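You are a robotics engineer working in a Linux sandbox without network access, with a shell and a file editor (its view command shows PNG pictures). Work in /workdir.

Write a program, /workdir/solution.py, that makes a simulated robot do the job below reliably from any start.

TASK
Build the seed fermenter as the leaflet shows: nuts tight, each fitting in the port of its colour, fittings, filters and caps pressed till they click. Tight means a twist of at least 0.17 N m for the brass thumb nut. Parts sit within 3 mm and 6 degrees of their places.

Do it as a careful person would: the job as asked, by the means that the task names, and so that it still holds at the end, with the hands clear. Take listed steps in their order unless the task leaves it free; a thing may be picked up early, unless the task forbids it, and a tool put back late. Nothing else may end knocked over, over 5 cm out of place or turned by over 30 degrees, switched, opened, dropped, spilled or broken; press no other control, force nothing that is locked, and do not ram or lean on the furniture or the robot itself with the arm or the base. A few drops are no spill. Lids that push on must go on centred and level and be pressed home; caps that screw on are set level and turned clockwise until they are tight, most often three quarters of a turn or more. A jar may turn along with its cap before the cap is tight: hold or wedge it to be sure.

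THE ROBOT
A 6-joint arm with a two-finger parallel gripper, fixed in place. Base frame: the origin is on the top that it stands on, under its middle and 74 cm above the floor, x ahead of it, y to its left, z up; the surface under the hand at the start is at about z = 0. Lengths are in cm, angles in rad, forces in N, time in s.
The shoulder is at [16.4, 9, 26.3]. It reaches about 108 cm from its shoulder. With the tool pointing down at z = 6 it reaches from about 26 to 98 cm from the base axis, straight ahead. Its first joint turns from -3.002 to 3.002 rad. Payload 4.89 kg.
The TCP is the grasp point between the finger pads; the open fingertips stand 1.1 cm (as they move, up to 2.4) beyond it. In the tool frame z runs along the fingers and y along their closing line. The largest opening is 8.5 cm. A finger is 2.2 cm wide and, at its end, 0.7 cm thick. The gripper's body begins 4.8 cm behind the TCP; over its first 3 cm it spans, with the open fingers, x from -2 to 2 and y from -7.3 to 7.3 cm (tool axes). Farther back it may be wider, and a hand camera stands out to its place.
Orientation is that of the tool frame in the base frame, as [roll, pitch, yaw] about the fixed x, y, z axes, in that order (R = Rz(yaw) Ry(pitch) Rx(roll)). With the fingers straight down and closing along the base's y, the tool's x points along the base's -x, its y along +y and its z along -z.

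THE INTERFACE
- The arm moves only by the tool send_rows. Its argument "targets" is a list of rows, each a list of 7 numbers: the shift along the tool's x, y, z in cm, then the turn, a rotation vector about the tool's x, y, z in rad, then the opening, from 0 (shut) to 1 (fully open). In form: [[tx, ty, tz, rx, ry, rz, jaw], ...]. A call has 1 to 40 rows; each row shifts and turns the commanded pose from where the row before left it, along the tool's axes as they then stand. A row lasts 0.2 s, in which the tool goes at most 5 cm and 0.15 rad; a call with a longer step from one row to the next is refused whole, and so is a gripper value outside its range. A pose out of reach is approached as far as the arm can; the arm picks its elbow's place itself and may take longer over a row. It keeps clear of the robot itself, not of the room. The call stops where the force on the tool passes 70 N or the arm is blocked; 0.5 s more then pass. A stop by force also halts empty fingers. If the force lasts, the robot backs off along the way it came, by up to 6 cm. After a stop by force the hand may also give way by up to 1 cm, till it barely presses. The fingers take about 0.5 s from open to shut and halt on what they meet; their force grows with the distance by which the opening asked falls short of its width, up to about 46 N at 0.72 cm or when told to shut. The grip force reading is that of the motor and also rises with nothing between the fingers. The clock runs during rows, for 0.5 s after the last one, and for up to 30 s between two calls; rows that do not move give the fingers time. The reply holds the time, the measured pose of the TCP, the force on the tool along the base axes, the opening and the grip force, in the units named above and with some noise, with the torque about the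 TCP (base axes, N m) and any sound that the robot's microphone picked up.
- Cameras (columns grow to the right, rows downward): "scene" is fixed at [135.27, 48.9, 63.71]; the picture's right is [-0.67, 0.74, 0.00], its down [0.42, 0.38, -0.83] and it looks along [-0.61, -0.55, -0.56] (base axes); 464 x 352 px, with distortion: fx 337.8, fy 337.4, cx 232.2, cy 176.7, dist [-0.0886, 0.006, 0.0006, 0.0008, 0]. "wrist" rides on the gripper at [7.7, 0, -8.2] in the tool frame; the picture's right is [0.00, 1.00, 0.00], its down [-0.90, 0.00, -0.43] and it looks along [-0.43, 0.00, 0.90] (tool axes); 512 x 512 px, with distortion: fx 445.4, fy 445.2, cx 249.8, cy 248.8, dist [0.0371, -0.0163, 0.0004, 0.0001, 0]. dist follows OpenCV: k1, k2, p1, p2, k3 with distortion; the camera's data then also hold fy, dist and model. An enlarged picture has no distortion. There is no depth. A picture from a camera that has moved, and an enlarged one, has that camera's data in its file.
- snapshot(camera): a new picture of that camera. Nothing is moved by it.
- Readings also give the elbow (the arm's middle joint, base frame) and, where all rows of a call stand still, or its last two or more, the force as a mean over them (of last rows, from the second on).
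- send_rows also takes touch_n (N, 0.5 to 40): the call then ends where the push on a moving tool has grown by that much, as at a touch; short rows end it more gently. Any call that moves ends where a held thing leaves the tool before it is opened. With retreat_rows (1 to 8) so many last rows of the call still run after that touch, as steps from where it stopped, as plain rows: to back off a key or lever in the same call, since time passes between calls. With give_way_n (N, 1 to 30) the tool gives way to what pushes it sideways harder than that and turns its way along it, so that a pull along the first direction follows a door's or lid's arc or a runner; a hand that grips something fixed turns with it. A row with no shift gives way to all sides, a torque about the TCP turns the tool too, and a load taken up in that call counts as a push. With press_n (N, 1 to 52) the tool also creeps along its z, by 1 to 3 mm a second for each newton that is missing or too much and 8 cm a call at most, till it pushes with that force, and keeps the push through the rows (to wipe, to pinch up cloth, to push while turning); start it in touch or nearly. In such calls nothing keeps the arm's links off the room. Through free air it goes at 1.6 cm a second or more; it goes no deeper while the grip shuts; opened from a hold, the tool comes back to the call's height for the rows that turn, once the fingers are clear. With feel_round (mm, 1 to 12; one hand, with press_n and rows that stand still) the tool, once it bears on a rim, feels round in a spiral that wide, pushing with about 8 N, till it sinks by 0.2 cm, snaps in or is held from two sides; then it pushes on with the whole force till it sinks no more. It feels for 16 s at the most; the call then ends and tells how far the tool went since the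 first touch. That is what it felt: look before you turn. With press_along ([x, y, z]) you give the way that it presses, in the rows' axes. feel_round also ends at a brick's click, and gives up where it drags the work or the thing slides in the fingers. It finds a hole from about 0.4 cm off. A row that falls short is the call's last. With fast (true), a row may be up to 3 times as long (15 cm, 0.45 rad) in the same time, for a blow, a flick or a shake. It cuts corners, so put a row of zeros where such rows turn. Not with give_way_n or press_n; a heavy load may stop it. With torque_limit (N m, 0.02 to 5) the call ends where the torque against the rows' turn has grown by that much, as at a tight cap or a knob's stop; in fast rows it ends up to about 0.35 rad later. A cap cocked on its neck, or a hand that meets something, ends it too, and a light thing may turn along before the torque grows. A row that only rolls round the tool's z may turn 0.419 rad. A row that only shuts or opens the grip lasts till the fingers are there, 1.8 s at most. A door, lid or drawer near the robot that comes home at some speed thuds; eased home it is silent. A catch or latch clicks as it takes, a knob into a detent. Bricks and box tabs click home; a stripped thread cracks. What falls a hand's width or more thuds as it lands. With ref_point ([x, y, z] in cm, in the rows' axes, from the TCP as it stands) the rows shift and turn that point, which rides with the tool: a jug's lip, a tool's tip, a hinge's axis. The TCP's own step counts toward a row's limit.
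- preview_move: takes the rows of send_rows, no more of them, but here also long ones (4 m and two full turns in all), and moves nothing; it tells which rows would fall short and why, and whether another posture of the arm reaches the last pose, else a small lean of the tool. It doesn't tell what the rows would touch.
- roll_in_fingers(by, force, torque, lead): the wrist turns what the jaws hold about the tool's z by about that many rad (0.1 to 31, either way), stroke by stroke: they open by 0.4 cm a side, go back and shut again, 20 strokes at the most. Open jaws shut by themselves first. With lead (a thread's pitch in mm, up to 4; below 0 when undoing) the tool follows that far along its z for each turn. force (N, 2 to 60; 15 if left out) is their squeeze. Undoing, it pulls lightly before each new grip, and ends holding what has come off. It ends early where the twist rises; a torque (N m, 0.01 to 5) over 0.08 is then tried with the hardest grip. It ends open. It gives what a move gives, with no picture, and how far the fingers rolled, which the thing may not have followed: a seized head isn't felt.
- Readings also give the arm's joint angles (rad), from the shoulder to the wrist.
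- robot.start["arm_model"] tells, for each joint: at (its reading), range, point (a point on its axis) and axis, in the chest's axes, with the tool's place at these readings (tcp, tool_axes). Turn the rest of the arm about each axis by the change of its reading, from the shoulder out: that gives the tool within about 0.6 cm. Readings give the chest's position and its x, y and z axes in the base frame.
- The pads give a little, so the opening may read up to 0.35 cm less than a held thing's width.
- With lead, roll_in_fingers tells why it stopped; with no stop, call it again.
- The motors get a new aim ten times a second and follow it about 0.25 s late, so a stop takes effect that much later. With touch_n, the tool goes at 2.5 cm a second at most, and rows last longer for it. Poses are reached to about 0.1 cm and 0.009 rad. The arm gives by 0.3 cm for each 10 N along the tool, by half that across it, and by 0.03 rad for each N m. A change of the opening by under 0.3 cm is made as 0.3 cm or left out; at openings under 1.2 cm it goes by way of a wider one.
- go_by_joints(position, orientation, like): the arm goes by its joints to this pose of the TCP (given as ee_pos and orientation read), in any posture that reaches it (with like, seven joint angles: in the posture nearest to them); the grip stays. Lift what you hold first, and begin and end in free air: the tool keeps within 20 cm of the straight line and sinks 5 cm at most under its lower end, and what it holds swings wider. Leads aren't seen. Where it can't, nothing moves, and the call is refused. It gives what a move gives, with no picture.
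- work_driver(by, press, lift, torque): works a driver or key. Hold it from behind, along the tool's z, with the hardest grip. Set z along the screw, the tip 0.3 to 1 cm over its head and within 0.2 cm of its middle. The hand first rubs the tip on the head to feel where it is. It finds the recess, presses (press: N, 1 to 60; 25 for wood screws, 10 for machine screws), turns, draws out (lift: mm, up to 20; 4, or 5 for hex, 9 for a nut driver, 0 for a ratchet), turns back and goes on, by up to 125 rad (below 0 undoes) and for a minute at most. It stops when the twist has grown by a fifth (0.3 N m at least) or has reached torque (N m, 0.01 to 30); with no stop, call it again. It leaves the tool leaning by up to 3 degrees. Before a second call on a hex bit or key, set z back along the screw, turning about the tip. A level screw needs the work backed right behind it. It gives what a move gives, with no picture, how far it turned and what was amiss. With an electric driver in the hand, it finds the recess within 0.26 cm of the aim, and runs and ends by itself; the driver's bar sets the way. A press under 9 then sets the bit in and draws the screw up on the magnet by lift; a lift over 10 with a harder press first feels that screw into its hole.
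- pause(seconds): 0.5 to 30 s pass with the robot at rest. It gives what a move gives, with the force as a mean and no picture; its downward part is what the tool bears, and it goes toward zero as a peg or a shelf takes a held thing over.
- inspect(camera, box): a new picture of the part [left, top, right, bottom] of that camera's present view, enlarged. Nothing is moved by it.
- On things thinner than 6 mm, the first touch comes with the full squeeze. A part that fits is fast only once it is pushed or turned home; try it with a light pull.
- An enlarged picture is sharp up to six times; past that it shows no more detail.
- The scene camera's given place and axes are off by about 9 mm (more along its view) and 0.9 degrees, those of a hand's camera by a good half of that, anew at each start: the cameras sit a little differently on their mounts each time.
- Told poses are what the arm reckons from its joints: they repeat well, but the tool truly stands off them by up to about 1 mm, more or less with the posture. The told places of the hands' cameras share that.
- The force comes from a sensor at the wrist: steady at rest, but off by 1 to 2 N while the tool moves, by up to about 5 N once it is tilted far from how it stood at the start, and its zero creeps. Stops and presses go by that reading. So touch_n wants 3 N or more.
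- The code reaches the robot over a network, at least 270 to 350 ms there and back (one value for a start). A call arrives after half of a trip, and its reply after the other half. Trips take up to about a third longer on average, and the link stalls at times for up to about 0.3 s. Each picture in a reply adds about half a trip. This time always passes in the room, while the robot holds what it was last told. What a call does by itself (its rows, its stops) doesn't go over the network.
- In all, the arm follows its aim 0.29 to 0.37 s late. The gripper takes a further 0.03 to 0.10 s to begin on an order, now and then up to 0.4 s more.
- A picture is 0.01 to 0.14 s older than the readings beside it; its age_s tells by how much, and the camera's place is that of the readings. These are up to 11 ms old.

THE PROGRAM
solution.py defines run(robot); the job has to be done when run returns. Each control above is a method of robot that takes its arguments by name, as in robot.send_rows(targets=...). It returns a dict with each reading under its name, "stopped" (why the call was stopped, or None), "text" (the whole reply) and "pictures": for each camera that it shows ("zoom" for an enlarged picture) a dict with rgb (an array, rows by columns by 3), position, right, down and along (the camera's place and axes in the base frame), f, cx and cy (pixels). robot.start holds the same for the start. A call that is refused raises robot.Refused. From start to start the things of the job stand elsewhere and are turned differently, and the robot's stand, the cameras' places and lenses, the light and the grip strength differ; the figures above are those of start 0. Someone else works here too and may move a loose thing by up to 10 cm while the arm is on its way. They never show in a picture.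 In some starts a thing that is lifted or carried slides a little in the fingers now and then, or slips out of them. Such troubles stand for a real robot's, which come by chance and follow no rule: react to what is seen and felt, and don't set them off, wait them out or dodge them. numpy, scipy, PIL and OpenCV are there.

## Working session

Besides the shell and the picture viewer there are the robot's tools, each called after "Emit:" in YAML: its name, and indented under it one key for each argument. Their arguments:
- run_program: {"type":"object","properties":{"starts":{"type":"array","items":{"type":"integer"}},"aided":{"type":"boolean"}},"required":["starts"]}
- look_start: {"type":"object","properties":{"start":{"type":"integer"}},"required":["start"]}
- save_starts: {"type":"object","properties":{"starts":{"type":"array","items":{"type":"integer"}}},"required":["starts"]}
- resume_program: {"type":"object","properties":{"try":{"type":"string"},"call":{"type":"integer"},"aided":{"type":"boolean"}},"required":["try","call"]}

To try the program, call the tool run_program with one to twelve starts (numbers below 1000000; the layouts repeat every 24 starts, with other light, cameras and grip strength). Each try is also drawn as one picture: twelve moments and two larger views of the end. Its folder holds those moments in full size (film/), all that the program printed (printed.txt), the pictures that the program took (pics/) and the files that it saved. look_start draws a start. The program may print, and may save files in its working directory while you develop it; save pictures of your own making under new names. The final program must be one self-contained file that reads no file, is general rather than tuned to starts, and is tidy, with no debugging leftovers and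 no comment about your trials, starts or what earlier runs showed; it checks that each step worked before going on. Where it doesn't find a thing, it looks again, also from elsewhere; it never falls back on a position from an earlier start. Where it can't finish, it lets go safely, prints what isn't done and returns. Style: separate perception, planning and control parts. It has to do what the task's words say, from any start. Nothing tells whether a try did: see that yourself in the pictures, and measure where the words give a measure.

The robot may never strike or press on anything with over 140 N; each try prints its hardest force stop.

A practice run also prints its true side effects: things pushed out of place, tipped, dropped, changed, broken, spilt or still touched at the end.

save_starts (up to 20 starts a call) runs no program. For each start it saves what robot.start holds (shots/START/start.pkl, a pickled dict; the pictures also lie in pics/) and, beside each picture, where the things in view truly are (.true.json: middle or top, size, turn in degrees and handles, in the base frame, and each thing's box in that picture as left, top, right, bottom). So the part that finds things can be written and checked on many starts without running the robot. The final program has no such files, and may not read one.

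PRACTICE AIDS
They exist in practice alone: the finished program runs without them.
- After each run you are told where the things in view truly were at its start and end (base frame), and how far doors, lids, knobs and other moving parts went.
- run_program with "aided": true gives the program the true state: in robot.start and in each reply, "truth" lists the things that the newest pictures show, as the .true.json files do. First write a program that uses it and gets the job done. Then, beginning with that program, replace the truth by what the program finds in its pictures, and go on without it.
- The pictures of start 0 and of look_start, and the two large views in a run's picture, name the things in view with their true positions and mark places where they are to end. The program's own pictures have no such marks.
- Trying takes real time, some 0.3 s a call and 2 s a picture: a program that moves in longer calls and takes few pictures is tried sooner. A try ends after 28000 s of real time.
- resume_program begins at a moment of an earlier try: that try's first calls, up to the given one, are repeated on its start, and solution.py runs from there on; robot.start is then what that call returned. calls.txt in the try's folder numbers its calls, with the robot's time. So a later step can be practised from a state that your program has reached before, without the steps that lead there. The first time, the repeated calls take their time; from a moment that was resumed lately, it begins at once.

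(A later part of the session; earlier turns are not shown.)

```bash
cd /workdir && cat src/p2_vision.py
```

```text
# ------------------------------------------------------------------------------------------------
# Perception
# ------------------------------------------------------------------------------------------------

CAMERA_PITCH = np.radians(25.5)
MOUNT = frame((7.69, 0, -8.16), turn((0, -CAMERA_PITCH, 0)) @ turn(np.pi / 2 * UP))
HUES = {'red': (3, 9, 0.45), 'orange': (21, 8, 0.55), 'beige': (34, 14, 0.15), 'brass': (42, 12, 0.3),
        'yellow': (47, 10, 0.5), 'green': (132, 25, 0.3), 'teal': (184, 20, 0.25), 'blue': (221, 16, 0.5),
        'purple': (268, 25, 0.25)}


def fingertip(opening):
    """How far the fingertips stand beyond the TCP at this opening."""
    return np.sqrt(5.75 ** 2 - (opening / 2 - 0.57) ** 2) - 3.3


def ramp(value, low, high):
    return np.clip((value - low) / (high - low), 0, 1)


def likeness(rgb, bench, colour):
    """For each pixel, from 0 to 1, how much it looks like the colour in a light that shows the bench as given."""
    hue, saturation, value = cv2.split(cv2.cvtColor((rgb / bench).astype(np.float32), cv2.COLOR_RGB2HSV))
    if colour == 'white':
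        return ramp(saturation, 0.25, 0.15) * ramp(value, 0.95, 1.2)
    if colour == 'steel':
        return ramp(saturation, 0.3, 0.18) * ramp(value, 0.3, 0.5)
    if colour == 'black':
        return ramp(value, 0.75, 0.45) * ramp(saturation * value, 0.14, 0.07)
    centre, spread, least = HUES[colour]
    return np.exp(-(wrap(hue - centre, 360) / spread) ** 4) * ramp(saturation, least - 0.08, least + 0.08)


def sample(image, at):
    at = at.astype(np.float32)
    return cv2.remap(image, at[..., 0], at[..., 1], cv2.INTER_LINEAR, borderMode=cv2.BORDER_CONSTANT)


def edge_tensor(rgb, blur):
    """Edge power and its two parts by direction (cos 2a, sin 2a), and the power that mere grain reaches."""
    image = cv2.GaussianBlur(22 * np.sqrt(rgb.astype(np.float32) + 8), (0, 0), blur)
    gx, gy = cv2.Sobel(image, -1, 1, 0, scale=0.125), cv2.Sobel(image, -1, 0, 1, scale=0.125)
    xx, yy, xy = (gx * gx).mean(2), (gy * gy).mean(2), (gx * gy).mean(2)
    grain = max(9 * float(np.percentile((xx + yy)[::3, ::3], 40)), (1.2 / blur) ** 2)
    return np.dstack([xx + yy, xx - yy, 2 * xy]), grain


class View:
    """An undistorted picture of the wrist camera, with the tool's pose and opening when it was taken."""

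    def __init__(self, picture, opening):
        self.rgb, self.opening = picture['rgb'], opening
        self.focal, self.centre = picture['f'], np.array([picture['cx'], picture['cy']])
        self.size = np.array(self.rgb.shape[1::-1])
        axes = Rotation.from_matrix(np.array([picture['right'], picture['down'], picture['along']]).T)
        self.tool = frame(picture['position'], axes.as_matrix()) @ inverse(MOUNT)
        self.tensors = {}

    def pixels(self, in_camera):
        return in_camera[..., :2] / np.maximum(in_camera[..., 2:], 0.1) * self.focal + self.centre

    def tensor(self, blur):
        if blur not in self.tensors:
            self.tensors[blur] = edge_tensor(self.rgb, blur)
        return self.tensors[blur]

    def behind_fingers(self, in_tool, eye):
        """Which points, in the tool frame, the fingers hide from an eye at this place."""
        ray = in_tool - eye
        ray = np.where(abs(ray) < 1e-6, 1e-6, ray)
        half, tip = self.opening / 2, fingertip(self.opening)
        hidden = np.zeros(in_tool.shape[:-1], bool)
        for side in (1, -1):
            for x, outer, end in ((1.18, 1.2, tip + 0.08), (2.0, 3.2, tip - 3.4)):
                a = (np.array([-x, side * (half - 0.03), -8]) - eye) / ray
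                b = (np.array([x, side * (half + outer), end]) - eye) / ray
                hidden |= np.minimum(a, b).max(-1) < np.minimum(np.maximum(a, b).min(-1), 1)
        return hidden


class Sight:
    """A shape's edges in one view.

    place(x) gives the shape's pose in the camera's frame for the unknowns x; veil tells which points, in
    that frame, something else hides.
    """

    def __init__(self, view, shape, place, veil):
        self.view, self.shape, self.place, self.veil = view, shape, place, veil
        self.at = self.normal = self.double = self.scale = self.slope = None

    def linearise(self, x):
        """Projects the edges, and notes how they move with the unknowns. False if too few are in view."""
        pose, view = self.place(x), self.view
        eye = inverse(pose)[:3, 3]
        points, tangents = self.shape.edges(eye, 7 * norm(eye) / view.focal)
        seen = apply(pose, points)
        at = view.pixels(seen)
        keep = (at > 3).all(1) & (at < view.size - 4).all(1) & (seen[:, 2] > 1) & ~self.veil(seen)
        points, self.at, self.scale = points[keep], at[keep], view.focal / seen[keep, 2]
        along = view.pixels(apply(pose, points + 0.01 * tangents[keep])) - self.at
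        self.normal = along[:, ::-1] * [1, -1] / np.maximum(norm(along, axis=1), 1e-9)[:, None]
        self.double = np.c_[self.normal[:, 0] ** 2 - self.normal[:, 1] ** 2, 2 * self.normal.prod(1)]
        self.slope = np.stack([(view.pixels(apply(self.place(x + step), points)) - self.at) / 1e-4
                               for step in 1e-4 * np.eye(len(x))], 2)
        return len(points) >= 10

    def pace(self):
        """How far each edge point moves across its edge, in cm, for a unit of each unknown."""
        return np.einsum('ni,nik->nk', self.normal, self.slope) / self.scale[:, None]

    def agreement(self, steps, width):
        """For each trial step of the unknowns, how well edges of the right direction lie within this width."""
        tensor, grain = self.view.tensor(1.2)
        field = tensor[..., 1:] / (tensor[..., :1] + grain)
        field = cv2.GaussianBlur(field, (0, 0), max(width * np.median(self.scale), 0.5))
        few = slice(None, None, len(self.at) * len(steps) // 500000 + 1)
        return np.concatenate([
            (sample(field, self.at[few] + np.einsum('nik,mk->mni', self.slope[few], part)) * self.double[few])
            .sum(2).mean(1) for part in np.array_split(steps, len(steps) // 2000 + 1)])

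    def offsets(self, width):
        """From each edge point to the picture's best edge within about this width: its distance and its worth."""
        reach = max(2.5 * width * np.median(self.scale), 3)
        tensor, grain = self.view.tensor(1.2 if reach < 16 else 2.4)
        steps = np.linspace(-reach, reach, int(np.clip(3 * reach, 15, 61)))
        across = sample(tensor, self.at[:, None] + steps[None, :, None] * self.normal[:, None])
        strength = np.sqrt(np.maximum((across[..., 1:] * self.double[:, None]).sum(2), 0))
        left, mid, right = strength[:, :-2], strength[:, 1:-1], strength[:, 2:]
        worth = np.where((mid >= left) & (mid > right), mid ** 2 / (across[:, 1:-1, 0] + grain), 0)
        best = np.argmax(worth * np.sqrt(mid) * np.exp(-0.5 * (2.5 * steps[1:-1] / reach) ** 2), 1)
        pick = np.arange(len(best)), best
        curve = np.minimum(left[pick] - 2 * mid[pick] + right[pick], -1e-6)
        pixels = steps[1:-1][best] + np.clip(0.5 * (left[pick] - right[pick]) / curve, -0.5, 0.5) * (steps[1] - steps[0])
        return pixels / self.scale, ramp(worth[pick], 0.25, 0.75)


def search(sight, x, spans):
    """The best of ever finer grids of the unknowns round x; spans gives the half range of each."""
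    x, spans = np.array(x, float), np.array(spans, float)
    count = 12 if np.count_nonzero(spans) < 4 else 6
    for _ in range(4):
        if not sight.linearise(x):
            break
        pace = np.maximum(np.sqrt((sight.pace() ** 2).mean(0)), 1e-6)
        width = max((spans * pace).max() / count, 0.02)
        axes = [np.linspace(-span, span, 2 * int(np.ceil(span * p / width)) + 1) for span, p in zip(spans, pace)]
        steps = np.stack(np.meshgrid(*axes), -1).reshape(-1, len(x))
        x += steps[np.argmax(sight.agreement(steps, 0.7 * width))]
        if width < 0.035:
            break
        spans = np.minimum(spans, 2.5 * width / pace)
    return x


def refine(sights, x, spread, widths=(0.06, 0.04, 0.025, 0.015)):
    """Robust least squares on the edges' offsets, with the unknowns expected within spread of zero.

    Returns the unknowns and the share of the edges that the pictures confirm.
    """
    x, prior, quality = np.array(x, float), np.diag(1 / np.square(spread)), 0.0
    for width in widths:
        usable = [sight for sight in sights if sight.linearise(x)]
        if not usable:
            return x, 0.0
        pace = np.vstack([sight.pace() for sight in usable])
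        gap, worth = np.hstack([sight.offsets(width) for sight in usable])
        limit = np.maximum(width, 1 / np.concatenate([sight.scale for sight in usable]))
        step = np.zeros(len(x))
        for _ in range(4):
            weight = worth / (1 + ((gap - pace @ step) / limit) ** 2) ** 2 / (3 * limit) ** 2
            step = np.linalg.solve(pace.T @ (pace * weight[:, None]) + prior, pace.T @ (weight * gap) - prior @ x)
        x += step
        quality = float(np.mean(worth * (abs(gap - pace @ step) < 1.3 * limit)))
    return x, quality


class Eye:
    """The wrist camera: takes views and fits the parts' shapes to them."""

    CELL = 0.1

    def __init__(self, robot, arm):
        self.robot, self.arm = robot, arm
        lens = robot.start['pictures']['wrist']
        self.focal, self.centre, self.size = lens['f'], np.array([lens['cx'], lens['cy']]), len(lens['rgb'])
        self.mount = MOUNT.copy()
        self.bench = 0.0
        self.bench_colour = np.full(3, 150.0)

    def camera(self, view):
        return view.tool @ self.mount

    def look(self, point=None, radius=None):
        """A view of this radius round the point, or of all that the camera sees."""
        box = [0, 0, self.size, self.size]
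        if point is not None:
            x, y, depth = apply(inverse(self.arm.pose @ self.mount), point)
            depth = max(depth, 1.0)
            half = self.focal * radius / depth * (1 + (x * x + y * y) / depth ** 2)
            half = np.clip(half, self.size / 12, self.size / 2 - 1)
            centre = np.clip(self.centre + self.focal * np.array([x, y]) / depth, half, self.size - 1 - half)
            box = [int(v) for v in (*(centre - half), *(centre + half))]
        view = View(self.robot.inspect(camera='wrist', box=box)['pictures']['zoom'], self.arm.opening)
        self.arm.correct(view.tool)
        return view

    def sees(self, view, point, radius):
        """Whether all within this radius of the point is in the view, clear of the fingers."""
        points = apply(inverse(self.camera(view)), point + radius * np.array([(1, 0, 0), (-1, 0, 0), (0, 1, 0), (0, -1, 0)]))
        at = view.pixels(points)
        return (at > 0).all() and (at < view.size).all() and not self.veil(view, ())(points).any()

    def note_bench(self, view):
        """Learns in what colour the light shows the bench, which fills most of this view."""
        pixels = view.rgb[::4, ::4].reshape(-1, 3).astype(float)
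        grey = pixels[(np.ptp(pixels, axis=1) < 0.25 * pixels.max(1)) & (pixels.max(1) > 50)]
        self.bench_colour = np.median(grey if len(grey) > 100 else pixels, 0)

    def veil(self, view, others):
        """A test for points in the camera's frame: do the fingers or these other things hide them?"""
        frames = [(thing.kind, inverse(thing.pose) @ self.camera(view)) for thing in others if thing.pose is not None]

        def hidden(points):
            result = view.behind_fingers(apply(self.mount, points), self.mount[:3, 3])
            for kind, into in frames:
                result |= kind.shape.hides(apply(into, points), into[:3, 3], 0.03)
            return result
        return hidden

    def fit(self, shape, pose, views, spread, spans=None, others=(), axes=np.eye(3), pivot=None):
        """Fits the shape, starting from this pose. Returns its pose and the share of its edges that was found.

        spread tells how far it may be off, spans how far to search: three shifts and three turns along these axes.
        """
        free = np.flatnonzero(spread)

        def posed(x):
            change = np.zeros(6)
            change[free] = x
            return moved(pose, axes @ change[:3], axes @ change[3:], pivot)

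        def sight(view):
            into = inverse(self.camera(view))
            return Sight(view, shape, lambda x: into @ posed(x), self.veil(view, others))

        sights = [sight(view) for view in views]
        x = np.zeros(len(free)) if spans is None else search(sights[0], np.zeros(len(free)), np.array(spans)[free])
        x, quality = refine(sights, x, np.array(spread)[free])
        return posed(x), quality

    def stood_up(self, pose, view, height):
        """The pose upright, moved along the line of sight to this height."""
        eye = self.camera(view)[:3, 3]
        return upright(eye + (pose[:3, 3] - eye) * (height - eye[2]) / (pose[2, 3] - eye[2]), yaw_of(pose))

    def orient(self, kind, pose, view, others):
        """The pose, turned about its axis as the view best shows it."""
        into = inverse(self.camera(view))
        sight = Sight(view, kind.shape, lambda x: into @ moved(pose, spin=x[0] * UP), self.veil(view, others))
        steps = np.linspace(-0.09, 0.09, 13)[:, None]
        scores = [(score, yaw + step[0]) for yaw in np.arange(0, kind.period, 0.18) if sight.linearise(np.array([yaw]))
                  for score, step in zip(sight.agreement(steps, 0.08), steps)]
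        return moved(pose, spin=max(scores, default=(0, 0))[1] * UP)

    def calibrate(self, sightings):
        """Finds how the camera truly sits on the hand, from (thing, views) seen from several sides."""
        def posed(index, x):
            change = x[6 + 4 * index:]
            return moved(sightings[index][0].pose, change[:3], change[3] * UP)

        def mounted(x):
            return self.mount @ frame(x[:3], turn(x[3:6]))

        def sight(index, view):
            return Sight(view, sightings[index][0].kind.shape,
                         lambda x: inverse(view.tool @ mounted(x)) @ posed(index, x), self.veil(view, ()))

        spread = np.array([0.5] * 3 + [0.015] * 3 + [1, 1, 0.5, 0.1] * len(sightings))
        rows, gaps = [], []
        for index, (thing, views) in enumerate(sightings):
            for view in views:
                pose, quality = self.fit(thing.kind.shape, thing.pose, [view], (2, 2, 1, 0.02, 0.02, 0.1),
                                         (1.5, 1.5, 0, 0, 0, 0.05))
                found, model = inverse(self.camera(view)) @ pose, sight(index, view)
                if quality > 0.3:
                    marks = np.array([(x, y, z) for x, y, z, _ in thing.kind.shape.circles])

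                    def spots(x, model=model, marks=marks, view=view):
                        return view.pixels(apply(model.place(x), marks)).ravel() / view.focal * 1000
                    start = spots(0 * spread)
                    rows.append(np.array([(spots(step) - start) / 1e-4 for step in 1e-4 * np.eye(len(spread))]).T)
                    gaps.append(view.pixels(apply(found, marks)).ravel() / view.focal * 1000 - start)
        if len(rows) < 4:
            raise Trouble('too few good views to calibrate the camera')
        pace = np.vstack(rows)
        x = np.linalg.solve(pace.T @ pace + np.diag(1 / spread ** 2), pace.T @ np.concatenate(gaps))
        x, quality = refine([sight(index, view) for index, (_, views) in enumerate(sightings) for view in views],
                            x, spread, (0.08, 0.05, 0.03, 0.02, 0.015))
        poses = [posed(index, x) for index in range(len(sightings))]
        self.mount = mounted(x)
        return poses, quality

    def colour_share(self, view, pose, patch, colour, others=()):
        """How much of a ring-shaped patch (inner radius, outer radius, height) at this pose has the colour."""
        inner, outer, height = patch
        radii, angles = np.meshgrid(np.linspace(inner, outer, 7)[1:-1], np.linspace(0, 6.2, 32))
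        points = apply(inverse(self.camera(view)) @ pose, np.c_[(*polar(radii.ravel(), angles.ravel()),
                                                                 np.full(radii.size, height))])
        at = view.pixels(points)
        seen = (at > 0).all(1) & (at < view.size - 1).all(1) & ~self.veil(view, others)(points)
        if seen.sum() < 10:
            return 0.0
        pixels = sample(view.rgb, at[None, seen])
        glare = (pixels.max(2) > 245) & (colour != 'white')
        return float(np.average(likeness(pixels, self.bench_colour, colour), weights=np.where(glare, 0.05, 1)))

    def plan_view(self, view, grid, height):
        """The picture as if seen from straight above, true to scale at this height, and where it is valid."""
        points = apply(inverse(self.camera(view)), np.dstack([grid, np.full(grid.shape[:2], height)]))
        at = view.pixels(points)
        valid = (at > 1).all(2) & (at < view.size - 2).all(2) & (points[..., 2] > 1)
        return sample(view.rgb, at), cv2.erode(valid.astype(np.float32), np.ones((5, 5)))

    def footprint(self, view):
        """A grid of the places (x, y) on the bench that the view covers."""
        camera = self.camera(view)
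        corners = np.array([(0, 0), (1, 0), (0, 1), (1, 1)]) * view.size
        rays = np.c_[(corners - view.centre) / view.focal, np.ones(4)] @ camera[:3, :3].T
        ends = camera[:2, 3] + rays[:, :2] * ((camera[2, 3] - self.bench) / np.maximum(-rays[:, 2], 0.75))[:, None]
        low, high = np.minimum(ends.min(0), camera[:2, 3]), np.maximum(ends.max(0), camera[:2, 3])
        return np.dstack(np.meshgrid(np.arange(low[0], high[0], self.CELL), np.arange(low[1], high[1], self.CELL)))

    def spot(self, view, kind, count=6):
        """The likeliest places (score, position) in the view for a part of this kind that stands upright."""
        grid, foot = self.footprint(view), self.bench + kind.rest

        def disc(radius):
            steps = np.arange(-int(radius / self.CELL) - 3, int(radius / self.CELL) + 4) * self.CELL
            x, y = np.meshgrid(steps, steps)
            return np.hypot(x, y), np.arctan2(y, x)

        def spread_over(image, kernel):
            return cv2.filter2D(image, cv2.CV_32F, kernel.astype(np.float32), borderType=cv2.BORDER_CONSTANT)

        edges = 0
        for radius, height in kind.signs:
            rgb, valid = self.plan_view(view, grid, foot + height)
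            tensor, _ = edge_tensor(rgb, 0.7)
            field = tensor[..., 1:] / (tensor[..., :1] + 16) * valid[..., None]
            far, angle = disc(radius)
            ring = np.exp(-0.5 * ((far - radius) / (0.06 + 0.015 * radius)) ** 2)
            ring /= ring.sum() * len(kind.signs)
            edges += spread_over(field[..., 0], ring * np.cos(2 * angle))
            edges += spread_over(field[..., 1], ring * np.sin(2 * angle))
        inner, outer, height = kind.patch
        rgb, valid = self.plan_view(view, grid, foot + height)
        far, _ = disc(outer)
        face = (far >= inner) & (far <= outer)
        colour = spread_over(likeness(rgb, self.bench_colour, kind.colour) * valid, face / face.sum())
        score = (np.maximum(edges, 0) + 0.1) * colour
        peaks = np.argwhere((score >= cv2.dilate(score, np.ones((15, 15)))) & (score > 0.22))
        peaks = sorted(peaks, key=lambda peak: -score[tuple(peak)])[:count]
        return [(float(score[row, column]), np.r_[grid[row, column], foot]) for row, column in peaks]
```

```bash
cd /workdir && cat src/p3_plan.py src/p4_control.py
```

```text
# ------------------------------------------------------------------------------------------------
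# Planning
# ------------------------------------------------------------------------------------------------

UPPER_ARM, FOREARM, SIDESTEP, WRIST, HAND = 42.5, 39.2, 13.4, 10.0, 24.2
DOWNWARD = np.diag([-1.0, 1.0, -1.0])
PLAY = 0.6
LEAST_ROOM = 0.15
APPROACH, HOVER = 5.0, 3.0
TILTS = np.radians([0, 5, -5, 10, -10, 15, -15, 20, 24, 28, 31, 34, 37, 40, 43, 46, 50])


def heading(yaw, tilt=0.0):
    """The axes of a tool that points down, turned by yaw and then tilted toward its camera's side."""
    return turn(yaw * UP) @ turn((0, tilt, 0)) @ DOWNWARD


def holding(kind, yaw, tilt, wall):
    """The tool's pose in a part's frame, holding it with this yaw and tilt, this far beside its axis."""
    axes = heading(yaw, tilt)
    tips = turn(yaw * UP) @ (-1.1 * np.sin(tilt), wall, kind.grip + 1.1 * abs(np.sin(tilt)))
    return frame(tips - fingertip(kind.width) * axes[:, 2], axes)


def beads(a, b, radius, count):
    """Balls (x, y, z, radius) in a row."""
    return np.c_[np.linspace(a, b, count), np.full(count, radius)]


def hand_balls(opening):
    """Balls that fill the finger pads, and balls that fill the rest of the hand, in the tool frame."""
    half, tip = opening / 2, fingertip(opening)
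    pads, rest = [], [beads((0, 0, -10.6), (0, 0, -HAND - 3), 4.6, 8), beads((8.2, 0, -9.2), (4, 0, -12.5), 3.2, 3)]
    for side in (1, -1):
        pads += [beads((x, side * (half + 0.38), tip - 0.36), (x, side * (half + 0.38), tip - 3.5), 0.42, 7)
                 for x in (-0.78, -0.26, 0.26, 0.78)]
        knuckle = 5.6 + 0.07 * opening
        for x in (-0.8, 0.8):
            links = [(x, side * (half + 0.7), tip - 3.2), (x, side * (half + 2.5), tip - 5.1), (x, side * knuckle, -6.6)]
            rest += [beads(links[0], links[1], 0.7, 4), beads(links[1], links[2], 0.8, 6),
                     beads(links[2], (x, side * 3, -8.6), 1.2, 3),
                     beads((1.5 * x, side * (half + 0.8), tip - 4.5), (1.5 * x, side * 1.3, -7.8), 0.8, 6)]
    return np.vstack(pads), np.vstack(rest)


def skin(kind):
    """Points, as balls of no size, all over a part."""
    return np.array([(x + outer * np.cos(angle), y + outer * np.sin(angle), z, 0)
                     for x, y, _, outer, bottom, top in kind.bulk
                     for z in np.linspace(bottom, top, int((top - bottom) / 1.5) + 2)
                     for angle in np.linspace(0, 2 * np.pi, int(4 * outer) + 3, endpoint=False)])


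def carried(pose, balls):
    return np.c_[apply(pose, balls[:, :3]), balls[:, 3]]


class Linkage:
    """The arm's kinematics, with its elbow up and its wrist as at the start."""

    def __init__(self, start):
        model = start['arm_model']
        self.base = np.add(start['chest position'], model['point'][0])
        self.limits = np.delete(model['range'], 2, 0) + [0.04, -0.04]
        self.limits[2, 0] = 0.14

    def chain(self, joints):
        """The tool's pose at these joint angles, and balls that fill the forearm and the wrist."""
        ahead, left = np.r_[polar(1, joints[0]), 0], np.r_[polar(1, joints[0] + np.pi / 2), 0]
        pitch = joints[1] + joints[2] - joints[3]
        upper, fore, up, out = (np.sin(angle) * ahead + np.cos(angle) * UP
                                for angle in (joints[1], joints[1] + joints[2], pitch, pitch + np.pi / 2))
        elbow = self.base + UPPER_ARM * upper
        wrist = elbow + FOREARM * fore
        corner = wrist + SIDESTEP * left
        z = np.cos(joints[4]) * left - np.sin(joints[4]) * up
        x = -np.cos(joints[5]) * out - np.sin(joints[5]) * np.cross(z, out)
        balls = np.vstack([beads(elbow, wrist, 4.6, 20), beads(wrist - 2 * left, corner, 4.8, 7),
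                           beads(corner - 2 * out, corner + WRIST * out, 4.8, 6),
                           beads(elbow, elbow + 14 * left, 7.0, 3)])
        return frame(corner + WRIST * out + HAND * z, np.c_[x, np.cross(z, x), z]), balls

    def solve(self, pose, strict=True):
        """The joint angles for this pose; None if it is out of reach, unless the nearest ones will do."""
        x, z = pose[:3, 0], pose[:3, 2]
        centre = pose[:3, 3] - HAND * z - self.base
        swing = np.arctan2(centre[1], centre[0]) - np.arcsin(min(SIDESTEP / np.hypot(*centre[:2]), 1))
        ahead, left = np.r_[polar(1, swing), 0], np.r_[polar(1, swing + np.pi / 2), 0]
        out = unit(np.cross(z, left))
        far, high = (centre - WRIST * out) @ ahead, (centre - WRIST * out)[2]
        bend = np.arccos(np.clip((far ** 2 + high ** 2 - UPPER_ARM ** 2 - FOREARM ** 2) / (2 * UPPER_ARM * FOREARM), -1, 1))
        lean = np.arctan2(far, high) - np.arctan2(FOREARM * np.sin(bend), UPPER_ARM + FOREARM * np.cos(bend))
        joints = np.array([swing, lean, bend, lean + bend - np.arctan2(-out[2], out @ ahead), np.arccos(z @ left),
                           np.arctan2(-x @ np.cross(z, out), -x @ out)])
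        within = (joints >= self.limits[:, 0]).all() and (joints <= self.limits[:, 1]).all()
        return joints if within or not strict else None


class Planner:
    """Chooses poses and paths that are in reach and clear of the things and of the furniture."""

    def __init__(self, linkage, things):
        self.linkage, self.things = linkage, things
        self.hands, self.skins = {}, {}

    def gap_to_things(self, balls, ignore=()):
        gap = np.inf
        for thing in self.things:
            if thing.pose is not None and thing not in ignore:
                local = (balls[:, :3] - thing.pose[:3, 3]) @ thing.pose[:3, :3]
                near = norm(local, axis=1) - balls[:, 3] < thing.kind.radius + thing.kind.top - thing.kind.bottom + 4
                if near.any():
                    x, y, inner, outer, bottom, top = np.array(thing.kind.bulk).T[:, :, None]
                    px, py, pz = local[near].T
                    far = np.hypot(px - x, py - y)
                    across, along = np.maximum(inner - far, far - outer), np.maximum(bottom - pz, pz - top)
                    gaps = np.hypot(np.maximum(across, 0), np.maximum(along, 0)) + np.minimum(np.maximum(across, along), 0)
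                    gap = min(gap, (gaps - balls[near, 3]).min())
        return gap

    @staticmethod
    def gap_to_furniture(balls):
        """The bench lies under the work; the pegboard and the leaflet's sloping stand are to the right of it."""
        x, y, z, radius = balls.T
        leaflet = np.max([68 - x, 0.87 * (y + 19 + 0.55 * z), z - 30], 0)
        return (np.min([z, y + 43, leaflet], 0) - radius).min()

    def room(self, joints, opening, ignore=(), load=None):
        """The least gap between the arm, with its load (thing, pose in the tool frame), and all else."""
        opening = round(opening, 1)
        if opening not in self.hands:
            self.hands[opening] = hand_balls(opening)
        pose, arm = self.linkage.chain(joints)
        pads, rest = (carried(pose, balls) for balls in self.hands[opening])
        balls = np.vstack([arm, rest])
        if load:
            thing, held = load
            if thing.kind not in self.skins:
                self.skins[thing.kind] = skin(thing.kind)
            balls, ignore = np.vstack([balls, carried(pose @ held, self.skins[thing.kind])]), (thing, *ignore)
        return min(self.gap_to_things(np.vstack([balls, pads]), ignore), self.gap_to_furniture(balls),
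                   (pads[:, 2] - pads[:, 3]).min() + 0.6)

    def room_over(self, pose, heights, opening, ignore=()):
        """The least gap with the tool at these heights over the pose; negative where one is out of reach."""
        solutions = [self.linkage.solve(moved(pose, height * UP)) for height in heights]
        if any(joints is None for joints in solutions) or np.ptp([joints[5] for joints in solutions]) > 1:
            return -1.0
        return min(self.room(joints, opening, ignore) for joints in solutions)

    def raised(self, pose, height):
        """Joint angles with the tool at least this high, drawn in toward the base as far as that needs."""
        inward = unit((self.linkage.base - pose[:3, 3]) * [1, 1, 0])
        own = self.linkage.solve(pose, strict=False)
        for drawn in np.arange(0, 20, 1.0):
            joints = self.linkage.solve(moved(pose, max(height - pose[2, 3], 0) * UP + drawn * inward), strict=False)
            if joints[2] >= min(self.linkage.limits[2, 0], own[2]):
                break
        joints[5] = own[5]
        return joints

    def rows(self, first, last):
        """How many rows a move between these joint angles takes."""
        poses = [self.linkage.chain(joints)[0] for joints in np.linspace(first, last, 6)]
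        paces = [max(norm((b - a)[:3, 3]) / 4.3, norm(turn_between(a, b)) / 0.14) for a, b in zip(poses, poses[1:])]
        return int(np.ceil(5 * max(paces) - 0.05))

    def route(self, start, goal, opening, load=None):
        """Poses that lead from the start to the goal, over the top of whatever is between them."""
        first, last = self.linkage.solve(start, strict=False), self.linkage.solve(goal)
        if last is None:
            raise Trouble('a pose is out of reach')
        needed = min(1.5, 0.8 * self.room(first, opening, load=load), 0.8 * self.room(last, opening, load=load))
        height = min(start[2, 3], goal[2, 3])
        if norm((goal - start)[:2, 3]) > 14:
            tops = [apply(thing.pose, thing.kind.top * UP)[2] for thing in self.things
                    if thing.pose is not None and not (load and thing is load[0])]
            hanging = apply(load[1], load[0].kind.bottom * UP)[2] if load else 0
            height = max(tops + [STUD_TOP]) + max(hanging, 2.4) + 2.5
        for height in height + np.arange(0, 30, 3):
            corners = [first, self.raised(start, height), self.raised(goal, height), last]
            path = [joints for a, b in zip(corners, corners[1:]) for joints in np.linspace(a, b, 2 * self.rows(a, b) + 1)[1:]]
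            if all(self.room(joints, opening, load=load) >= needed - 0.05 for joints in path):
                return [self.linkage.chain(joints)[0] for joints in path[1:-1:2]] + [goal]
        raise Trouble('there is no clear way')

    def viewpoint(self, point, distance, yaw, slant, opening, load=None):
        """A clear pose from which the camera looks at the point, with about this yaw and slant from the vertical."""
        for yaw_change in sorted(np.radians(np.arange(-180, 180, 20)), key=abs):
            for slant_change in (0, -0.2, -0.4, 0.2):
                axes = heading(yaw + yaw_change, CAMERA_PITCH - slant - slant_change)
                pose = frame(point - axes @ apply(MOUNT, (0, 0, distance)), axes)
                joints = self.linkage.solve(pose)
                if joints is not None and self.room(joints, opening, load=load) > 2:
                    return pose
        raise Trouble('there is no place to look from')

    def rate(self, pose, heights, opening, ignore):
        """The wrist's roll at this pose, and a cost that grows as room or reach run short there and at these heights."""
        joints = self.linkage.solve(pose)
        room = -1.0 if joints is None else self.room_over(pose, heights, opening, ignore)
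        if room < LEAST_ROOM:
            return 0.0, np.inf
        return joints[5], 3 * max(1 - room, 0) + 4 * max(0.4 - joints[2], 0) + 3 * max(abs(joints[5]) - 2.8, 0)

    def grasp(self, thing, goal, heights, roll, tilts=TILTS):
        """Chooses how to hold a thing that stands upright and is to go to the goal.

        heights are those over the goal that the tool must pass; roll is the wrist's present one.
        Returns the tool's pose in the thing's frame and the turn that the thing gets at the goal, or None.
        """
        kind, opening = thing.kind, thing.kind.width + 2 * PLAY
        yaws = np.linspace(0, 2 * np.pi, 72, endpoint=False)
        spins = yaws[None, :] - yaws[:, None]
        unfit = np.where(abs(wrap(spins, kind.period or yaws[1])) < 0.01, 0, np.inf)
        lifts = (0, 2.5, max(APPROACH, 1.5 - kind.bottom))
        chosen, lowest = None, np.inf
        for tilt, wall in product(tilts, {kind.wall, -kind.wall}):
            price = 1.5 * bool(tilt) + 6 * abs(tilt)
            if price >= lowest:
                continue
            grasps = [holding(kind, yaw, tilt, wall) for yaw in yaws]
            rolls, costs = np.array([self.rate(thing.pose @ grasp, lifts, opening, (thing,)) for grasp in grasps]).T
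            if price + costs.min() < lowest:
                ends, more = np.array([self.rate(goal @ grasp, heights, opening, (thing,)) for grasp in grasps]).T
                total = price + (costs + 0.1 * abs(rolls - roll))[:, None] + more + 0.1 * abs(ends - rolls[:, None]) + unfit
                best = np.unravel_index(total.argmin(), total.shape)
                if total[best] < lowest:
                    chosen, lowest = (grasps[best[0]], spins[best]), total[best]
        return chosen


# ------------------------------------------------------------------------------------------------
# Control
# ------------------------------------------------------------------------------------------------

FULL_OPENING = 8.5
GIVE = 0.03


class Arm:
    """Moves the tool, and keeps its pose in the frame in which the wrist camera's place is told."""

    def __init__(self, robot):
        self.robot = robot
        self.offset = np.zeros(3)
        self.reply = self.pose = self.opening = None
        self.note(robot.start)
        self.jaw = min(self.opening / FULL_OPENING, 1.0)
        self.offset = View(robot.start['pictures']['wrist'], self.opening).tool[:3, 3] - self.pose[:3, 3]
        self.note(robot.start)

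    def note(self, reply):
        self.reply, self.opening = reply, reply['opening']
        self.pose = frame(reply['ee_pos'] + self.offset, Rotation.from_euler('xyz', reply['orientation']).as_matrix())
        return reply

    def correct(self, pose):
        """Takes over the finer reading of the pose that comes with a picture."""
        self.offset += 0.1 * (pose - self.pose)[:3, 3]
        self.pose = pose

    def send(self, rows, **options):
        """Returns why the rows were stopped, or None."""
        for first in range(0, len(rows), 40):
            targets = [[*map(float, row), self.jaw] for row in rows[first:first + 40]]
            stopped = self.note(self.robot.send_rows(targets=targets, **options))['stopped']
            if stopped:
                return stopped
        return None

    def follow(self, poses, stride=4.5, **options):
        """Goes straight from one of the poses to the next, by rows of this length at most."""
        rows, here, last = [], self.pose, self.pose
        for pose in poses:
            shift, spin = (pose - last)[:3, 3], turn_between(last, pose)
            count = int(max(norm(shift) / stride, norm(spin) / 0.145)) + 1
            for share in np.arange(1, count + 1) / count:
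                goal, axes = moved(last, share * shift, share * spin), here[:3, :3]
                step, twist = np.round((goal - here)[:3, 3] @ axes, 2), np.round(turn_between(here, goal) @ axes, 3)
                rows.append(np.r_[step, twist])
                here = here @ frame(step, turn(twist))
            last = pose
        return self.send(rows, **options)

    def settle(self, pose):
        """Comes down on the pose from just above it."""
        return self.follow([moved(pose, height * UP) for height in (0.8, 0.4, 0.2, 0)])

    def shift(self, step, stride=4.5, **options):
        return self.follow([moved(self.pose, step)], stride, **options)

    def grip(self, opening):
        self.jaw = float(np.clip(opening / FULL_OPENING, 0, 1))
        return self.send(np.zeros((2, 6)))

    def heard(self, *sounds):
        return any(sound in self.reply['text'].partition('heard:')[2] for sound in sounds)

    def force(self):
        """The force on the tool at rest."""
        self.send(np.zeros((2, 6)))
        return np.array(self.reply['mean force'])
```

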